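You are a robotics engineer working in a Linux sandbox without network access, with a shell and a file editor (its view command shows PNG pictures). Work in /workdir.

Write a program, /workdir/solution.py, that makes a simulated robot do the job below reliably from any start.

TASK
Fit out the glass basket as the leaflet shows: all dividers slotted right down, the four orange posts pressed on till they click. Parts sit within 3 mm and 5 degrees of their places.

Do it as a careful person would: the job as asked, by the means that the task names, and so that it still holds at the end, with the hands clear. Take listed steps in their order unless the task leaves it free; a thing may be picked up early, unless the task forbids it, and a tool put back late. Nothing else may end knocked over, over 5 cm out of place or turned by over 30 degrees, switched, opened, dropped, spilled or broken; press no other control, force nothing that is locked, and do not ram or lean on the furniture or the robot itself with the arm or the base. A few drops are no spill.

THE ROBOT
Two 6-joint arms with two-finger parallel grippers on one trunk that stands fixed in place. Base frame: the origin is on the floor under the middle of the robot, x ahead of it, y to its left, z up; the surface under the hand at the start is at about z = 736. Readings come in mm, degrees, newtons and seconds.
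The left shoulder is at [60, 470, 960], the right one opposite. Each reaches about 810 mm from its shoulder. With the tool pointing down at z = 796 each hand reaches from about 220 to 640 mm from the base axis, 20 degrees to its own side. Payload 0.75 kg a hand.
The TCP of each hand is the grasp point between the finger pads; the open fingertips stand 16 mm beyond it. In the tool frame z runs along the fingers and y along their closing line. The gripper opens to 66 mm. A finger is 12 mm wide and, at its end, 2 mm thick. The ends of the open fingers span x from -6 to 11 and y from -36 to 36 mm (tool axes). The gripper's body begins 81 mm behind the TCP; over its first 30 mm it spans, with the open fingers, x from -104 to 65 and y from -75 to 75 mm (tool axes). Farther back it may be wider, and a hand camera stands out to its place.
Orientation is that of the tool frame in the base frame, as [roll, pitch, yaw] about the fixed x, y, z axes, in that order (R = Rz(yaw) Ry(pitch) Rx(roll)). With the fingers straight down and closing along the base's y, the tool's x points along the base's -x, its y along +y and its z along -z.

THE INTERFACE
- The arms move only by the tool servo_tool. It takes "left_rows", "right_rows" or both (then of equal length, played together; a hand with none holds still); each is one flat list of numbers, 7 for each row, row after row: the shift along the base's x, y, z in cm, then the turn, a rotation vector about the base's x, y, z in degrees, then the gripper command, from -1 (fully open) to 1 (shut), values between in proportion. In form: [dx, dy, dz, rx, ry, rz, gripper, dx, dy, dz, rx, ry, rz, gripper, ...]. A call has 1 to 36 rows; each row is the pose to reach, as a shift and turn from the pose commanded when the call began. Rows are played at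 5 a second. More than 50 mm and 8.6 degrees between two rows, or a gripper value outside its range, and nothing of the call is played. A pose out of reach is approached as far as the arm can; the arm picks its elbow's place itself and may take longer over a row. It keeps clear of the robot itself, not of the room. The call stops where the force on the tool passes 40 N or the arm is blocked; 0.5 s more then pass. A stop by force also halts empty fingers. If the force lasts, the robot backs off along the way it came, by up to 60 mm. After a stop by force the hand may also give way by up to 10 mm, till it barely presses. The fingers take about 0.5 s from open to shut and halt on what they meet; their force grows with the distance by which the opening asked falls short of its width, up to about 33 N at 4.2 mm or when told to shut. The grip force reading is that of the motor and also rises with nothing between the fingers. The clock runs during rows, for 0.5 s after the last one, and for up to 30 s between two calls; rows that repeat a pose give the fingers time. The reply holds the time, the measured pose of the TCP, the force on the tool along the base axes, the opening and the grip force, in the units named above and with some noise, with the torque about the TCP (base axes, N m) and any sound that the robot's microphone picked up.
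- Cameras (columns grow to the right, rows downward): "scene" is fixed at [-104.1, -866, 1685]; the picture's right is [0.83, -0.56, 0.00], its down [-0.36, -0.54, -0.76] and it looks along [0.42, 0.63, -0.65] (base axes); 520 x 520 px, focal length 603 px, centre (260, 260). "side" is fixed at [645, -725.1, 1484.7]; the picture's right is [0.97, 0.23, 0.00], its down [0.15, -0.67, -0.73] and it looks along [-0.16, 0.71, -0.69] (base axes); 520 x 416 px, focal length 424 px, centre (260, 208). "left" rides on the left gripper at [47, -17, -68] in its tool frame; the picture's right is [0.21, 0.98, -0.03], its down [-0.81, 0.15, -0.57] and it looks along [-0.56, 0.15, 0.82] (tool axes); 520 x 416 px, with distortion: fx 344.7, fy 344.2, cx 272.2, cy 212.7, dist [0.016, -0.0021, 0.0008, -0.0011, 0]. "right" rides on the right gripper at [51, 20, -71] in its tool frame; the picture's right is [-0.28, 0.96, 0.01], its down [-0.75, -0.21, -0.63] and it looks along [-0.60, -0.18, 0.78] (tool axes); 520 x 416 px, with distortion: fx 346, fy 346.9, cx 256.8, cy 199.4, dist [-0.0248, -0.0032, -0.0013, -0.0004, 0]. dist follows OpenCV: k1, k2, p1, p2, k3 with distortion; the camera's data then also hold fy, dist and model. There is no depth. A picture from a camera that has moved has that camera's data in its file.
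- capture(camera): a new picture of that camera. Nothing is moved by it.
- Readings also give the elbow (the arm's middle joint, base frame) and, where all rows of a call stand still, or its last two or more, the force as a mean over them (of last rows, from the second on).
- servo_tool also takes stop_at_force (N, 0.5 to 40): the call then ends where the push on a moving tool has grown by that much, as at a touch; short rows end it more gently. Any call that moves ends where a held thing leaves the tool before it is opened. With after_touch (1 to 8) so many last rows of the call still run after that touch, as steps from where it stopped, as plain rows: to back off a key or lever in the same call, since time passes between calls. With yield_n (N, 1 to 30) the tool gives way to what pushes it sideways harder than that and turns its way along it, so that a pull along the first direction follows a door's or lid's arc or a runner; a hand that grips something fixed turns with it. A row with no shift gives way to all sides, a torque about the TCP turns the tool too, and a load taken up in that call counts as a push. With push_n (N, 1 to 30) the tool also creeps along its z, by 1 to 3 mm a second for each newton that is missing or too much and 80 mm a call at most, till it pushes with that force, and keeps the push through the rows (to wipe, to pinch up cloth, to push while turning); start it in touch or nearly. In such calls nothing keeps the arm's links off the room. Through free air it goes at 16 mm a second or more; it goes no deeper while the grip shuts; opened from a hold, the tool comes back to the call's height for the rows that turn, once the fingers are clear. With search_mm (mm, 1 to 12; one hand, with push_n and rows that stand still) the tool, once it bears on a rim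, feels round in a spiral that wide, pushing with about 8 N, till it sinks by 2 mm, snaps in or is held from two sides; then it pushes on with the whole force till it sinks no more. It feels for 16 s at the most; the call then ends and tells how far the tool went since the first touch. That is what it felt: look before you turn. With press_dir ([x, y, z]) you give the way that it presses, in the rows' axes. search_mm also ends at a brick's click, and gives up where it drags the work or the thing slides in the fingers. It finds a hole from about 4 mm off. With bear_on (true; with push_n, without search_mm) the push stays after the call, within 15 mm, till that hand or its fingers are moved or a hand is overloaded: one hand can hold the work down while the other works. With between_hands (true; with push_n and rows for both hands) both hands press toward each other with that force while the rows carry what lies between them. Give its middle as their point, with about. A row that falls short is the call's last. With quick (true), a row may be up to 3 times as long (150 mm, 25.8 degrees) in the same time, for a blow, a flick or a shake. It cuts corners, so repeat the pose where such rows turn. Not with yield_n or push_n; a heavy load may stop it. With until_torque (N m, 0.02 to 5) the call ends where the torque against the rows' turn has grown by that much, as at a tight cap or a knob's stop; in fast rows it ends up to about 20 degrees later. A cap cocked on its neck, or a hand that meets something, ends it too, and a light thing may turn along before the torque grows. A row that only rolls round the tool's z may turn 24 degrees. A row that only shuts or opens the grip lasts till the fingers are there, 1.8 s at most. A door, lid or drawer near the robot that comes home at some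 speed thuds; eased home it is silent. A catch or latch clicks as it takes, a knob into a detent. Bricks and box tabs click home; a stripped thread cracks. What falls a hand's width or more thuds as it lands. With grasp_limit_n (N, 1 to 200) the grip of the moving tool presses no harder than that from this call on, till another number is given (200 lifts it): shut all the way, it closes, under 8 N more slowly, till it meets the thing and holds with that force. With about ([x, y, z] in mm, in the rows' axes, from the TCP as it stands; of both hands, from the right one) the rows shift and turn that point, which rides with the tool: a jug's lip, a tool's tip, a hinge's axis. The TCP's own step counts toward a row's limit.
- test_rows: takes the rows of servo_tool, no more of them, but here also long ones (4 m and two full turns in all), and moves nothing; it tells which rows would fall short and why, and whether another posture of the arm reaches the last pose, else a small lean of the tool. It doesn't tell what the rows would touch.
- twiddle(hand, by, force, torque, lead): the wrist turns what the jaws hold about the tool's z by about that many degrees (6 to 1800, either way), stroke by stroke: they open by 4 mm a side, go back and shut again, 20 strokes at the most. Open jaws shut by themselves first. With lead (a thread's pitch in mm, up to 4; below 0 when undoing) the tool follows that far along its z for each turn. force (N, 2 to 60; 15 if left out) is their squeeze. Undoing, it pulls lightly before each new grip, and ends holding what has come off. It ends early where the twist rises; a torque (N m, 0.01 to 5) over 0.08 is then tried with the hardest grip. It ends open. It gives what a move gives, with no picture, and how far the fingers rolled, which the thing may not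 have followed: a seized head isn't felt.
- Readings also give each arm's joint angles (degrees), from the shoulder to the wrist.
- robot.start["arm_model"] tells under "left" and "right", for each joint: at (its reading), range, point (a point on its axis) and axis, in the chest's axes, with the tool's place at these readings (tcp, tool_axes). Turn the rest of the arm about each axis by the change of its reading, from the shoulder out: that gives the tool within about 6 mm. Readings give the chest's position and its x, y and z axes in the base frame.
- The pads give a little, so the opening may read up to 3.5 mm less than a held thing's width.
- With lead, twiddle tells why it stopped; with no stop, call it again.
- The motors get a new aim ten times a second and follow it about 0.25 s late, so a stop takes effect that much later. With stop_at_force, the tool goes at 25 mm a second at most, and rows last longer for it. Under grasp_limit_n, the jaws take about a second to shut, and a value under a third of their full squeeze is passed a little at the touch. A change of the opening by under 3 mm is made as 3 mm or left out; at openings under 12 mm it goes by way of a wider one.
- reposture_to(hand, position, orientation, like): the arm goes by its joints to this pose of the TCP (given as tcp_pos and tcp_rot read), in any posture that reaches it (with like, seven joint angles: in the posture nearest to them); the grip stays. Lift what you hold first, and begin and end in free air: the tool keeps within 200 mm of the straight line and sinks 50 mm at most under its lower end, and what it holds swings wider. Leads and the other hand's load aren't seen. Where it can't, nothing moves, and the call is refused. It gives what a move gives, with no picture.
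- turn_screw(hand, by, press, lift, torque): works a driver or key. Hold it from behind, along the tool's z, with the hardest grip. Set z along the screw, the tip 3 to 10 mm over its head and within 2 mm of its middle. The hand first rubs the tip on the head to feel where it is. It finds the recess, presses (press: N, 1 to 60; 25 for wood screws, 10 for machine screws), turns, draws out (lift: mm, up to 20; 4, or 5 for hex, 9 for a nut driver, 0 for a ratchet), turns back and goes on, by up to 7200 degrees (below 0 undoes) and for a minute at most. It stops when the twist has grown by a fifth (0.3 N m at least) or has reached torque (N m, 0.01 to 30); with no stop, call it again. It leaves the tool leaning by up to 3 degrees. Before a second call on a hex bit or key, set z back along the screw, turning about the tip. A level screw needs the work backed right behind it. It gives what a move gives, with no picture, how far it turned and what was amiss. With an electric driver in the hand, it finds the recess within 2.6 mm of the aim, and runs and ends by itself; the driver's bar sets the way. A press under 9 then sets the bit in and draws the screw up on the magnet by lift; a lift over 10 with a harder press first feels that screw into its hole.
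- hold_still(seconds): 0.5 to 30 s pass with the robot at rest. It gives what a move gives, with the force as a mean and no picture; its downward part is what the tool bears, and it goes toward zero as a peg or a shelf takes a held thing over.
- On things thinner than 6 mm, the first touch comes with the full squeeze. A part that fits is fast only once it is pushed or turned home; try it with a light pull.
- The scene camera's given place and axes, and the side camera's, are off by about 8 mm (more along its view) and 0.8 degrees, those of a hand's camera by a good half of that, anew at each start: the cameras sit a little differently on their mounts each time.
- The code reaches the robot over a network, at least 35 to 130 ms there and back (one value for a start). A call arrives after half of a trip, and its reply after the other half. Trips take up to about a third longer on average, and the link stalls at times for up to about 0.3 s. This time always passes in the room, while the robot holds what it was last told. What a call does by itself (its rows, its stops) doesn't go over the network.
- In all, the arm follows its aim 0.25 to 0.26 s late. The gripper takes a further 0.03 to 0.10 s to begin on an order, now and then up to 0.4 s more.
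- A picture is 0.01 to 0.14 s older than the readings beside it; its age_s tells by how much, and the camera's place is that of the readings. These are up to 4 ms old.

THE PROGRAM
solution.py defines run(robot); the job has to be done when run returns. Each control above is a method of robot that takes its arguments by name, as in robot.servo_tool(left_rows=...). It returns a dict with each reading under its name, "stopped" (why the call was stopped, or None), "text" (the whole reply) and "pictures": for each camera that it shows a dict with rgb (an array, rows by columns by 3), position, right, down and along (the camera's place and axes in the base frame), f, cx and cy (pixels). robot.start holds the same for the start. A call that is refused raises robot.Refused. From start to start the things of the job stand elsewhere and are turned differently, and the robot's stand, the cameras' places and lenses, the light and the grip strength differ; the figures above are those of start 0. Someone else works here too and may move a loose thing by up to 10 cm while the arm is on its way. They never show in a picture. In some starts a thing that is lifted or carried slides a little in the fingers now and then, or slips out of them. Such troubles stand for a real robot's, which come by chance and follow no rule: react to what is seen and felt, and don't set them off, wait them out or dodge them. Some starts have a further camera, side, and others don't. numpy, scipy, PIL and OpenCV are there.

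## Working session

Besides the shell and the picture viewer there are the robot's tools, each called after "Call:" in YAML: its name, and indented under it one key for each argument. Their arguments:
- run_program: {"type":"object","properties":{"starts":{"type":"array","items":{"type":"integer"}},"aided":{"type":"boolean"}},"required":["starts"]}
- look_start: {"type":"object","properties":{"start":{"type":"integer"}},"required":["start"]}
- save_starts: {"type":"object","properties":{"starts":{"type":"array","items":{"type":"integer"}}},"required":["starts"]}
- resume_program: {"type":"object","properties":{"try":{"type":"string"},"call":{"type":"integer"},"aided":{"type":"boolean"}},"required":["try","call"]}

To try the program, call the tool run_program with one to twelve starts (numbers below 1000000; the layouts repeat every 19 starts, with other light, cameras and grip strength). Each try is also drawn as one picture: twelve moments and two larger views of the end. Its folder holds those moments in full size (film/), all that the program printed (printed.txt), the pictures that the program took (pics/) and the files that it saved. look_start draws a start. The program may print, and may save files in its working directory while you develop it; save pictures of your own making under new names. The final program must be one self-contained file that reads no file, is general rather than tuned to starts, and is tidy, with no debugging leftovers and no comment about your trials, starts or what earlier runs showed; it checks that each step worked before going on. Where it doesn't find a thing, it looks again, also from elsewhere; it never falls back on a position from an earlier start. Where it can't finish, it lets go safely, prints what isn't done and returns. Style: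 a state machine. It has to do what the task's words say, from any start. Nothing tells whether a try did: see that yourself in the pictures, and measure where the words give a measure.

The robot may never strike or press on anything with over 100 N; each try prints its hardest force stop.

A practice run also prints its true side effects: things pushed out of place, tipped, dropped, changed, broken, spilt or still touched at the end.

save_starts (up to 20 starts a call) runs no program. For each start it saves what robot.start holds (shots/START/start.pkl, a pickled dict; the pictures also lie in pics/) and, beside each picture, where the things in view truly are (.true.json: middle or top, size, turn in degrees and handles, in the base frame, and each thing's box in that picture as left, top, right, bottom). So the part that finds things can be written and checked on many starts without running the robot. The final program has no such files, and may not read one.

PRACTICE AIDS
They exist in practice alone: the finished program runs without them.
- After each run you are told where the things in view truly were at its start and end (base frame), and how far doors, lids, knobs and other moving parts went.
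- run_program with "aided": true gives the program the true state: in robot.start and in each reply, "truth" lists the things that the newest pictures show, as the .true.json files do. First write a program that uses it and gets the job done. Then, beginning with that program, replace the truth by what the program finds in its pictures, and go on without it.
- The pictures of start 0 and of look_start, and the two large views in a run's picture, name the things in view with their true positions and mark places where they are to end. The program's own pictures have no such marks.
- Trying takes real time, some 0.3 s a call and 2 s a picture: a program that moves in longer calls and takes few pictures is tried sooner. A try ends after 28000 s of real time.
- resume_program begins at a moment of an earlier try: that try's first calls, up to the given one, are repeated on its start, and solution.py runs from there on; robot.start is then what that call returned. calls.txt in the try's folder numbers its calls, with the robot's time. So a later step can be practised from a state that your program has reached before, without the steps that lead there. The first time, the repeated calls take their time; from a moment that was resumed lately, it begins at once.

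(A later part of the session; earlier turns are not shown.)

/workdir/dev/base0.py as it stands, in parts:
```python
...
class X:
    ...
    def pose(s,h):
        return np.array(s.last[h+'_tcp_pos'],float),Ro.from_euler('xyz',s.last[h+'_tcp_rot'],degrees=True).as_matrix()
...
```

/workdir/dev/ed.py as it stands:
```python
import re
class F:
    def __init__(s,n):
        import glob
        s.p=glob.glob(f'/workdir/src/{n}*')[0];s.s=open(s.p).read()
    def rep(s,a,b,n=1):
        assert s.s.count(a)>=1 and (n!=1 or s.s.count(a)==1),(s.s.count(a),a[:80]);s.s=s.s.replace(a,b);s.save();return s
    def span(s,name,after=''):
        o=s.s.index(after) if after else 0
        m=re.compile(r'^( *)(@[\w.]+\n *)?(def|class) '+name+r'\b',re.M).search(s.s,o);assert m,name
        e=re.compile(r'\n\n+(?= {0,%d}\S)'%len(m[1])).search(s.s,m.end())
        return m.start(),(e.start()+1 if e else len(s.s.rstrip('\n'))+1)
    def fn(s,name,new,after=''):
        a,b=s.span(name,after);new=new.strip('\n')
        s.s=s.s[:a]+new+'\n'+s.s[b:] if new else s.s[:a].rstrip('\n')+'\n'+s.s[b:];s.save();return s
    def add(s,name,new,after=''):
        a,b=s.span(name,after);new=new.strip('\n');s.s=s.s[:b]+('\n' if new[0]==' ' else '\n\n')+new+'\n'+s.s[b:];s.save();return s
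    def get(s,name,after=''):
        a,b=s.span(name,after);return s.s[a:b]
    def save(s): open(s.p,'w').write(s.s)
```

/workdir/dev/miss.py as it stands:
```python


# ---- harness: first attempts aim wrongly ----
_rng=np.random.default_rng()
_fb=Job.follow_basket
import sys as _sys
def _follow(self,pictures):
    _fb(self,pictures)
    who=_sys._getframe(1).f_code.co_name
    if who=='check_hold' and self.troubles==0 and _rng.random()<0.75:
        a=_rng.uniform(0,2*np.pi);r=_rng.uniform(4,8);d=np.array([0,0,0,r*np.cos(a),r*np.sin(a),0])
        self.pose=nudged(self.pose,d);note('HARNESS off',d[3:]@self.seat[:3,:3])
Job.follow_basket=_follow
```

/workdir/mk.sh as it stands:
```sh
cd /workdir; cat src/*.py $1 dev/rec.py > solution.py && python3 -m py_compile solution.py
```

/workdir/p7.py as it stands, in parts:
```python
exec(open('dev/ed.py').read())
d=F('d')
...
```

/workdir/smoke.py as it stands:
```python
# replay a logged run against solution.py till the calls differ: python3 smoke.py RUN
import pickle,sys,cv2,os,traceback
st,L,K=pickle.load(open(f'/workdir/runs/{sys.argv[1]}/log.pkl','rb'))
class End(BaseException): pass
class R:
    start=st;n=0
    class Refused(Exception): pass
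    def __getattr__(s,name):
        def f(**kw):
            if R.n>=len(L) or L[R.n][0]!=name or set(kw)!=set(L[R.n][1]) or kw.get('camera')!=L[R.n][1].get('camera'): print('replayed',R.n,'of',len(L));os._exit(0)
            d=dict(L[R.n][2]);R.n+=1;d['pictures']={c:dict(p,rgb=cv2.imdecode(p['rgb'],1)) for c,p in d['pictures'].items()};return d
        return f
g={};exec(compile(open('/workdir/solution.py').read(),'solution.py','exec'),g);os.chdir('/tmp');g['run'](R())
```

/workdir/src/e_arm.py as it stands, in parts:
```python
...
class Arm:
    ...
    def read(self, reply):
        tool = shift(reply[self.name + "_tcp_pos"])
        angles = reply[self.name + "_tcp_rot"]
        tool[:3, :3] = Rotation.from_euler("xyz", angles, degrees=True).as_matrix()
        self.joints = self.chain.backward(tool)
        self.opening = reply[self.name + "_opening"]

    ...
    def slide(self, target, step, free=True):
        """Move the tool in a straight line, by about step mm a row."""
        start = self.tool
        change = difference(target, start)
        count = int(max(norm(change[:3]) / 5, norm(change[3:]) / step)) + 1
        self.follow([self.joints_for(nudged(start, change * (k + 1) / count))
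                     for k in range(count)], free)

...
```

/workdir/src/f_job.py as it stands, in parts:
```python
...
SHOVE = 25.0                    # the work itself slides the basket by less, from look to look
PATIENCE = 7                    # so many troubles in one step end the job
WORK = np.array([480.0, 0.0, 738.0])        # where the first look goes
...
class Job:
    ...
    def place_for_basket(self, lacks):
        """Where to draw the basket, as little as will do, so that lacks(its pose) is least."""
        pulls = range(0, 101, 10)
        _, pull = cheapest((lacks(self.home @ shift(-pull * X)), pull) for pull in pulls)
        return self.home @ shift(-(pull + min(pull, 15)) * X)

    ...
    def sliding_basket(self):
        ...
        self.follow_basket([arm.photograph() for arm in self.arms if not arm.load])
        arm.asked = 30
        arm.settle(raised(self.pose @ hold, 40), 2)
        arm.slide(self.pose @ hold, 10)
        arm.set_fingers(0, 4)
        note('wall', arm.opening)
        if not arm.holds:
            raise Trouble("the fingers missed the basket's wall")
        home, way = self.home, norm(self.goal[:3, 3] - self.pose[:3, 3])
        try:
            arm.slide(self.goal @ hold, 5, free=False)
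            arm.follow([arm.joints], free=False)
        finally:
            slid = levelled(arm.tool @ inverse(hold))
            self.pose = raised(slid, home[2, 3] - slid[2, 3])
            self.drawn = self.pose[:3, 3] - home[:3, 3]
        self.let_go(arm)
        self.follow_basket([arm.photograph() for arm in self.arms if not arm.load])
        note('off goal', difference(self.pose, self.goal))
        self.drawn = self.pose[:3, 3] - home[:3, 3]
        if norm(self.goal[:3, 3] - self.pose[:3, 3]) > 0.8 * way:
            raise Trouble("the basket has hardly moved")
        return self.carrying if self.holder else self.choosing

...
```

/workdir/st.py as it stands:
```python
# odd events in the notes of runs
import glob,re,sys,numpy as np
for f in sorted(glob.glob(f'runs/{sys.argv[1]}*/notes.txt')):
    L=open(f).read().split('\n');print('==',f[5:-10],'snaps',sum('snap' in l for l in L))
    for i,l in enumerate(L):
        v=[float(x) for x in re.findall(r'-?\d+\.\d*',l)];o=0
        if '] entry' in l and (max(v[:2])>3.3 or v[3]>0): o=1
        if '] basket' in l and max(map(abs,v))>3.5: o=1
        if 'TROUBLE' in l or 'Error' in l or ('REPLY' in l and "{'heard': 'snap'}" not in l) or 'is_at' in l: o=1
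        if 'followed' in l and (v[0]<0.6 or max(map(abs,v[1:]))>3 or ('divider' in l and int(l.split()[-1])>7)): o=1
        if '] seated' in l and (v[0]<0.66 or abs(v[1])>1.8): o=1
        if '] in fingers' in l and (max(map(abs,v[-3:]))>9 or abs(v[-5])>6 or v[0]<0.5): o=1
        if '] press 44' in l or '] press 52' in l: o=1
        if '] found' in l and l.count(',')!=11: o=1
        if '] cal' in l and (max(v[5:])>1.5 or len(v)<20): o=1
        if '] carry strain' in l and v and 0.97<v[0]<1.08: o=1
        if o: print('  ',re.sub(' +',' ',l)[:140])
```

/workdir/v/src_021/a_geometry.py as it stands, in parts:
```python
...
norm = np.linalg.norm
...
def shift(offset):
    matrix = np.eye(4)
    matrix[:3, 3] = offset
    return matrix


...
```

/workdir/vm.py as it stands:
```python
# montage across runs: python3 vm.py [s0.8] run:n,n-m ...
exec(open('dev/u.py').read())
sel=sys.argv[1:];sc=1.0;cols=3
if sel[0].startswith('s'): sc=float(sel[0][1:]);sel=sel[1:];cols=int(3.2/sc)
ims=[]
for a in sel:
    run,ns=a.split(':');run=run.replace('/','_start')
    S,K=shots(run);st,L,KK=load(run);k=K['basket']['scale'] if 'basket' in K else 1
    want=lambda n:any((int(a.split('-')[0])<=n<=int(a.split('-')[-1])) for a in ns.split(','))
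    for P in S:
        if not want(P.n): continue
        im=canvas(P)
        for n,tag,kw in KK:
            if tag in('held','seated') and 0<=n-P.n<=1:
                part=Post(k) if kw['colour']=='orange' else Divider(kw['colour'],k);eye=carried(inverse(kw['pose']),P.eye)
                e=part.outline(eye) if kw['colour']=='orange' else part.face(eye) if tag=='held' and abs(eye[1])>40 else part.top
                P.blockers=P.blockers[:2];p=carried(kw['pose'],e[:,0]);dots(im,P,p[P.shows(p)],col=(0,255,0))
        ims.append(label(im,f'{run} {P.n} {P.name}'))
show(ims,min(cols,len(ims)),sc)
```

View /workdir/v/a.png

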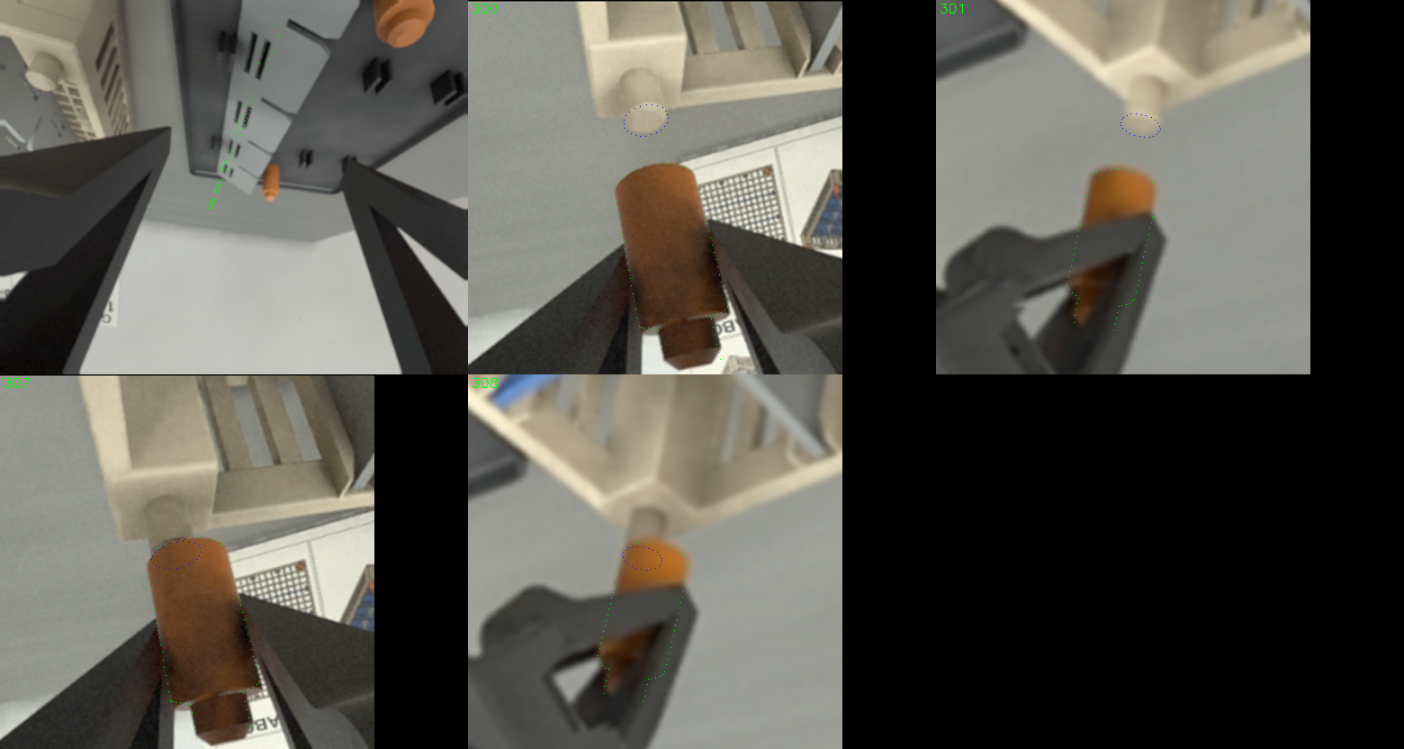

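```bash
cd /workdir && awk -F'[][]' '$2>=103 && $2<=118' runs/023_start8/notes.txt | sed 's/  */ /g' | cut -c1-100; python3 vm.py s0.8 023/8:61,85-86,108-110,117-119,128-129
```

```text
[105] basket [-0.02 0.08 0.12]
[105] seated 0.89 0.13 [-0.34 -0.18 -0.02 0.13]
[105] ==== grey divider 3 from the left
[105] plan 0.78 left [-61.59 0. -17.29] 5.00 [433.08 386.68 794.54]
[109] divider followed 0.84 [ 0. 0. 0.13 -0. 0.01 0.01] 1
[111] at part [-0.07 0.21 0.24 0.4 0.79 0.29]
[112] shut 2.90 [-0.15 0.09 0.13 0.32 0.91 -0.02]
[114] carry strain 0.23 26.63
[114] carry strain 0.23 26.63
```

View /workdir/v/a.png

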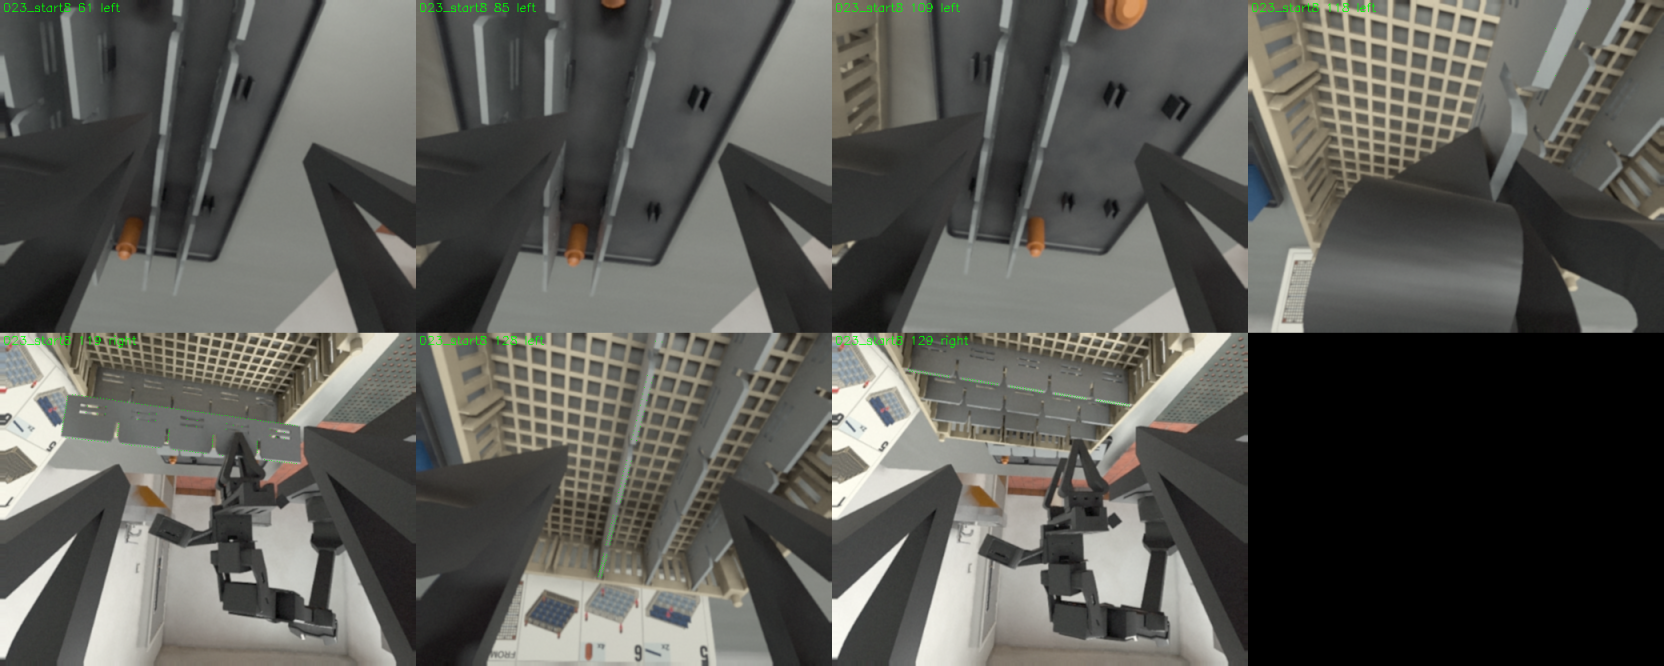

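```bash
cd /workdir && sh mk.sh dev/miss.py; grep -n "who==" solution.py
```

```text
2047:    if who=='check_hold' and self.troubles==0 and _rng.random()<0.75:
```

Call:
run_program:
  starts: [3,17,6,14]
  aided: true

```text
start 3: the program ran to its end; ended at 994 s after 638 calls; force stops 0; side effects: none; picture: runs/024_start3/film.png
truly, at the start (base frame, mm): beige glass basket middle [548.0, 9.0, 791.0], turned -95.0 degrees; grey divider middle [556.0, 462.0, 782.0], turned -169.0 degrees; blue divider middle [534.0, -253.0, 782.0], turned 176.0 degrees; grey divider middle [557.0, 406.0, 782.0], turned -179.0 degrees; blue divider middle [531.0, -308.0, 782.0], turned 176.0 degrees; grey divider middle [558.0, 350.0, 782.0], turned -179.0 degrees; blue divider middle [527.0, -364.0, 782.0], turned 176.0 degrees; grey divider middle [559.0, 294.0, 782.0], turned -179.0 degrees; blue divider middle [522.0, -431.0, 782.0], turned 177.0 degrees; orange stacking post middle [428.0, 375.0, 776.0], turned 138.0 degrees; orange stacking post middle [413.0, -330.0, 776.0], turned 114.0 degrees; orange stacking post middle [687.0, 380.0, 776.0], turned -92.0 degrees; orange stacking post middle [658.0, -345.0, 776.0], turned 58.0 degrees; black drain tray middle [529.0, -336.0, 759.0], turned -94.0 degrees; black drain tray middle [558.0, 378.0, 759.0], turned -89.0 degrees
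truly, at the end (base frame, mm): beige glass basket middle [522.0, 13.0, 791.0], turned -94.0 degrees; grey divider middle [530.0, 116.0, 786.0], turned 176.0 degrees; blue divider middle [557.0, 11.0, 786.0], turned -94.0 degrees; grey divider middle [525.0, 47.0, 786.0], turned 176.0 degrees; blue divider middle [626.0, 6.0, 786.0], turned -94.0 degrees; grey divider middle [516.0, -91.0, 786.0], turned -4.0 degrees; blue divider middle [488.0, 15.0, 786.0], turned -94.0 degrees; grey divider middle [520.0, -22.0, 786.0], turned 176.0 degrees; blue divider middle [419.0, 20.0, 786.0], turned -94.0 degrees; orange stacking post middle [367.0, 190.0, 845.0], turned 173.0 degrees; orange stacking post middle [345.0, -142.0, 845.0], turned 169.0 degrees; orange stacking post middle [699.0, 167.0, 845.0], turned -51.0 degrees; orange stacking post middle [677.0, -165.0, 845.0], turned 40.0 degrees; black drain tray middle [529.0, -336.0, 759.0], turned -94.0 degrees; black drain tray middle [558.0, 378.0, 759.0], turned -89.0 degrees; new white cartridge middle [608.0, -517.0, 784.0], turned -93.0 degrees
slotting: the part has not entered its seat
slotting: the part has not entered its seat
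slotting: the part has not entered its seat
slotting: the part has not entered its seat
slotting: the part has not entered its seat
slotting: the part has not entered its seat
slotting: the part has not entered its seat
pressing: the part has not entered its seat

start 17: the program ran to its end; ended at 955 s after 551 calls; force stops 0; side effects: none; picture: runs/024_start17/film.png
truly, at the start (base frame, mm): beige glass basket middle [452.0, -24.0, 785.0], turned -85.0 degrees; grey divider middle [459.0, 433.0, 777.0], turned -171.0 degrees; blue divider middle [486.0, -285.0, 777.0], turned -167.0 degrees; grey divider middle [465.0, 408.0, 777.0], turned -171.0 degrees; blue divider middle [492.0, -336.0, 777.0], turned -171.0 degrees; grey divider middle [472.0, 344.0, 777.0], turned -171.0 degrees; blue divider middle [506.0, -399.0, 777.0], turned -171.0 degrees; grey divider middle [480.0, 293.0, 777.0], turned 19.0 degrees; blue divider middle [514.0, -449.0, 777.0], turned -171.0 degrees; orange stacking post middle [346.0, 358.0, 771.0], turned 27.0 degrees; orange stacking post middle [386.0, -391.0, 771.0], turned -25.0 degrees; orange stacking post middle [584.0, 387.0, 771.0], turned 95.0 degrees; orange stacking post middle [618.0, -356.0, 771.0], turned -148.0 degrees; black drain tray middle [502.0, -374.0, 756.0], turned -81.0 degrees
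truly, at the end (base frame, mm): beige glass basket middle [449.0, -25.0, 785.0], turned -85.0 degrees; grey divider middle [441.0, 69.0, 781.0], turned -175.0 degrees; blue divider middle [543.0, -16.0, 781.0], turned -85.0 degrees; grey divider middle [446.0, 7.0, 781.0], turned -175.0 degrees; blue divider middle [355.0, -33.0, 781.0], turned -85.0 degrees; grey divider middle [452.0, -56.0, 781.0], turned -175.0 degrees; blue divider middle [418.0, -27.0, 781.0], turned -85.0 degrees; grey divider middle [457.0, -119.0, 781.0], turned -175.0 degrees; blue divider middle [481.0, -22.0, 781.0], turned -85.0 degrees; orange stacking post middle [286.0, 114.0, 834.0], turned 74.0 degrees; orange stacking post middle [311.0, -188.0, 834.0], turned -94.0 degrees; orange stacking post middle [587.0, 139.0, 834.0], turned 114.0 degrees; orange stacking post middle [612.0, -163.0, 834.0], turned -156.0 degrees; black drain tray middle [468.0, 369.0, 756.0], turned -81.0 degrees; black drain tray middle [502.0, -374.0, 756.0], turned -81.0 degrees; new white cartridge middle [599.0, -511.0, 782.0], turned -86.0 degrees
slotting: the part has not entered its seat
slotting: the part has not entered its seat
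slotting: the part has not entered its seat
slotting: the part has not entered its seat
pressing: the part has not entered its seat
pressing: the part has not entered its seat
pressing: the part has not entered its seat

start 6: the program ran to its end; ended at 987 s after 591 calls; force stops 0; side effects: none; picture: runs/024_start6/film.png
truly, at the start (base frame, mm): beige glass basket middle [461.0, 61.0, 774.0], turned 7.0 degrees; grey divider middle [399.0, 539.0, 766.0], turned 12.0 degrees; blue divider middle [465.0, -190.0, 766.0], turned -172.0 degrees; grey divider middle [400.0, 489.0, 766.0], turned -172.0 degrees; blue divider middle [473.0, -245.0, 766.0], turned -172.0 degrees; grey divider middle [406.0, 428.0, 766.0], turned -177.0 degrees; blue divider middle [481.0, -300.0, 766.0], turned -172.0 degrees; grey divider middle [409.0, 372.0, 766.0], turned -177.0 degrees; blue divider middle [489.0, -356.0, 766.0], turned -172.0 degrees; orange stacking post middle [275.0, 448.0, 759.0], turned 147.0 degrees; orange stacking post middle [349.0, -292.0, 759.0], turned -76.0 degrees; orange stacking post middle [542.0, 470.0, 759.0], turned -63.0 degrees; orange stacking post middle [605.0, -254.0, 759.0], turned 156.0 degrees; black drain tray middle [404.0, 456.0, 743.0], turned -87.0 degrees; black drain tray middle [477.0, -273.0, 743.0], turned -82.0 degrees; leaflet middle [793.0, 101.0, 859.0], turned -84.0 degrees
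truly, at the end (base frame, mm): beige glass basket middle [459.0, 60.0, 774.0], turned 7.0 degrees; grey divider middle [447.0, 163.0, 770.0], turned 7.0 degrees; blue divider middle [494.0, 65.0, 770.0], turned -83.0 degrees; grey divider middle [455.0, 94.0, 770.0], turned -173.0 degrees; blue divider middle [425.0, 57.0, 770.0], turned -83.0 degrees; grey divider middle [463.0, 26.0, 770.0], turned -173.0 degrees; blue divider middle [357.0, 48.0, 770.0], turned -83.0 degrees; grey divider middle [472.0, -43.0, 770.0], turned -173.0 degrees; blue divider middle [563.0, 72.0, 770.0], turned -83.0 degrees; orange stacking post middle [274.0, 206.0, 829.0], turned -134.0 degrees; orange stacking post middle [314.0, -124.0, 829.0], turned -24.0 degrees; orange stacking post middle [605.0, 245.0, 829.0], turned -126.0 degrees; orange stacking post middle [644.0, -85.0, 829.0], turned -167.0 degrees; black drain tray middle [404.0, 456.0, 743.0], turned -87.0 degrees; black drain tray middle [477.0, -274.0, 743.0], turned -81.0 degrees; new white cartridge middle [588.0, -418.0, 767.0], turned -83.0 degrees
slotting: the part has not entered its seat
slotting: the part has not entered its seat
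slotting: the part has not entered its seat
pressing: the part has not entered its seat
pressing: the part has not entered its seat
pressing: the part has not entered its seat
pressing: the part has not entered its seat

start 14: the program ran to its end; ended at 1087 s after 669 calls; force stops 0; side effects: none; picture: runs/024_start14/film.png
truly, at the start (base frame, mm): beige glass basket middle [485.0, 3.0, 773.0], turned -91.0 degrees; grey divider middle [480.0, -265.0, 765.0], turned 174.0 degrees; blue divider middle [471.0, 448.0, 765.0], turned 175.0 degrees; grey divider middle [466.0, 397.0, 765.0], turned 175.0 degrees; blue divider middle [457.0, 294.0, 765.0], turned 175.0 degrees; grey divider middle [462.0, 346.0, 765.0], turned 175.0 degrees; blue divider middle [469.0, -353.0, 765.0], turned 174.0 degrees; grey divider middle [475.0, -302.0, 765.0], turned 173.0 degrees; blue divider middle [467.0, -421.0, 765.0], turned 178.0 degrees; orange stacking post middle [345.0, 382.0, 759.0], turned -163.0 degrees; orange stacking post middle [354.0, -314.0, 759.0], turned 131.0 degrees; orange stacking post middle [565.0, 362.0, 759.0], turned -19.0 degrees; orange stacking post middle [591.0, -341.0, 759.0], turned 154.0 degrees; black drain tray middle [464.0, 371.0, 744.0], turned -95.0 degrees; black drain tray middle [472.0, -328.0, 744.0], turned -96.0 degrees
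truly, at the end (base frame, mm): beige glass basket middle [484.0, 4.0, 773.0], turned -90.0 degrees; grey divider middle [484.0, -29.0, 769.0], turned 180.0 degrees; blue divider middle [388.0, 4.0, 769.0], turned 90.0 degrees; grey divider middle [484.0, 99.0, 769.0], turned 180.0 degrees; blue divider middle [580.0, 2.0, 769.0], turned 90.0 degrees; grey divider middle [484.0, 35.0, 769.0], turned 180.0 degrees; blue divider middle [516.0, 3.0, 769.0], turned -90.0 degrees; grey divider middle [483.0, -93.0, 769.0], turned 180.0 degrees; blue divider middle [452.0, 4.0, 769.0], turned -90.0 degrees; orange stacking post middle [331.0, 158.0, 823.0], turned 133.0 degrees; orange stacking post middle [329.0, -149.0, 823.0], turned 178.0 degrees; orange stacking post middle [638.0, 157.0, 823.0], turned -80.0 degrees; orange stacking post middle [637.0, -151.0, 823.0], turned -146.0 degrees; black drain tray middle [464.0, 370.0, 744.0], turned -95.0 degrees; black drain tray middle [473.0, -327.0, 744.0], turned -97.0 degrees; new white cartridge middle [554.0, -522.0, 769.0], turned -90.0 degrees
slotting: the part has not entered its seat
slotting: the part has not entered its seat
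slotting: the part has not entered its seat
slotting: the part has not entered its seat
slotting: the part has not entered its seat
slotting: the part has not entered its seat
slotting: the part has not entered its seat
slotting: the part has not entered its seat
pressing: the part has not entered its seat
pressing: the part has not entered its seat
pressing: the part has not entered its seat
pressing: the part has not entered its seat
```

```bash
cd /workdir && grep -h 'slide basket\|off goal\|==== near\|\] wall' runs/024_start3/notes.txt runs/021_start11[45]/notes.txt runs/023_start3/notes.txt| sed 's/  */ /g'; awk -F'[][]' '$2>=520' runs/024_start3/notes.txt | grep 'basket\|press\|snap' | sed 's/  */ /g'; grep -c snap runs/024*/notes.txt
```

```text
[279] slide basket [ 0. 0. 0. -67.05 11.22 -0. ] left 0.10
[288] wall 7.00
[294] off goal [0. 0. 0.24 6.4 3.9 0. ]
[552] slide basket [ 0. 0. 0. 42.75 -12.35 0. ] left 0.05
[562] wall 7.00
[568] off goal [-0. 0. 0.67 -6.99 -1.24 0. ]
[568] ==== near left post
[596] ==== near right post
[163] slide basket [ 0. 0. 0. -64.98 -1.65 -0. ] left 0.10
[173] wall 6.80
[179] off goal [ 0. 0. 0.64 7.18 4.01 -0. ]
[355] slide basket [ 0. 0. 0. 58.12 -2.56 0. ] left 0.10
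[365] wall 6.80
[371] off goal [ -0. 0. 0.14 -10.15 -3.77 -0. ]
[371] ==== near left post
[404] ==== near right post
[278] slide basket [ 0. 0. 0. -53.02 14.62 -0. ] right 0.10
[287] wall 6.40
[293] off goal [ 0. 0. -0.9 8.42 -5.29 0. ]
[347] slide basket [ 0. 0. 0. 44.09 -9.31 -0. ] right 0.10
[358] wall 6.40
[364] off goal [ 0. 0. 0.14 -7. 4.76 0. ]
[364] ==== near left post
[389] ==== near right post
[175] slide basket [ 0. 0. 0. -65.57 5.29 -0. ] left 0.10
[184] wall 7.00
[190] off goal [ 0. -0. 0.65 6.4 2.59 -0. ]
[350] slide basket [ 0. 0. 0. 58.19 -7.48 0. ] left 0.10
[359] wall 7.00
[365] off goal [ 0. -0. -0.46 -8.75 -3.31 -0. ]
[365] ==== near left post
[395] ==== near right post
[520] basket [-0.04 3.39 -3.37]
[520] TROUBLE pressing the part has not entered its seat 
[533] basket [-0.06 1.18 -0.37]
[539] basket [ 0.02 -0.53 0.25]
[545] basket [ 0.16 -0.15 -0.28]
[546] REPLY {'heard': 'snap'}
[546] press 22 [1.8, 0.2, 23.3]
[552] basket [-0.29 -0.59 0.07]
[552] slide basket [ 0. 0. 0. 42.75 -12.35 0. ] left 0.05
[558] basket [-0.03 0.76 0.03]
[568] basket [0.78 0.26 2.07]
[584] basket [-0.12 -0.08 -0.16]
[589] basket [ 0.15 -0.28 0.05]
[590] REPLY {'heard': 'snap'}
[590] press 22 [2.6, -3.5, 17.8]
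[596] basket [-0.03 -0.36 0.65]
[613] basket [0.02 0.27 0.28]
[619] basket [0.22 3.13 1.84]
[620] press 22 [6.2, 5.7, 20.8]
[623] basket [-0.24 -0.17 0.32]
[624] press 34 [8.0, 9.9, 19.7]
[627] basket [-0.02 -0. 0.01]
[628] REPLY {'heard': 'snap'}
[628] press 46 [9.5, 11.9, 25.2]
[634] basket [-0.02 0.44 -0.24]
runs/024_start14/notes.txt:4
runs/024_start17/notes.txt:4
runs/024_start3/notes.txt:4
runs/024_start6/notes.txt:4
```

```bash
cd /workdir && cat > /tmp/e.py <<'E'
exec(open('dev/ed.py').read())
f=F('f')
f.rep("shift(-(pull + min(pull, 15)) * X)","shift(-(pull + min(pull, 8)) * X)")
f.rep('''        home, way = self.home, norm(self.goal[:3, 3] - self.pose[:3, 3])
        try:
            arm.slide(self.goal @ hold, 5, free=False)
''','''        home, way = self.home, self.goal[:3, 3] - self.pose[:3, 3]
        try:
            arm.slide(shift(DRAG * way / (norm(way) + 1)) @ self.goal @ hold, 5, free=False)
''')
f.rep("> 0.8 * way:","> 0.8 * norm(way):")
f.rep('''PATIENCE = 7 ''','''DRAG = 7.0                      # the sliding basket trails the hand's aim by about this much
PATIENCE = 7 ''')
E
python3 /tmp/e.py; sh mk.sh; python3 -u smoke.py 023_start17 | tail -5; grep -c TROUBLE /tmp/notes.txt
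sed -i "s/if '\] carry strain' in l and v and 0.97<v\[0\]<1.08: o=1/if '] carry strain' in l and len(v)>1 and (0.99<v[0]<1.08): o=1/; s/if '\] press 44' in l or '\] press 52' in l/if '] press 58' in l or '] press 70' in l/; s/(max(v\[:2\])>3.3 or v\[3\]>0)/(max(v[:2])>3.3 or v[3]>0)/" st.py
```

```text
0
```

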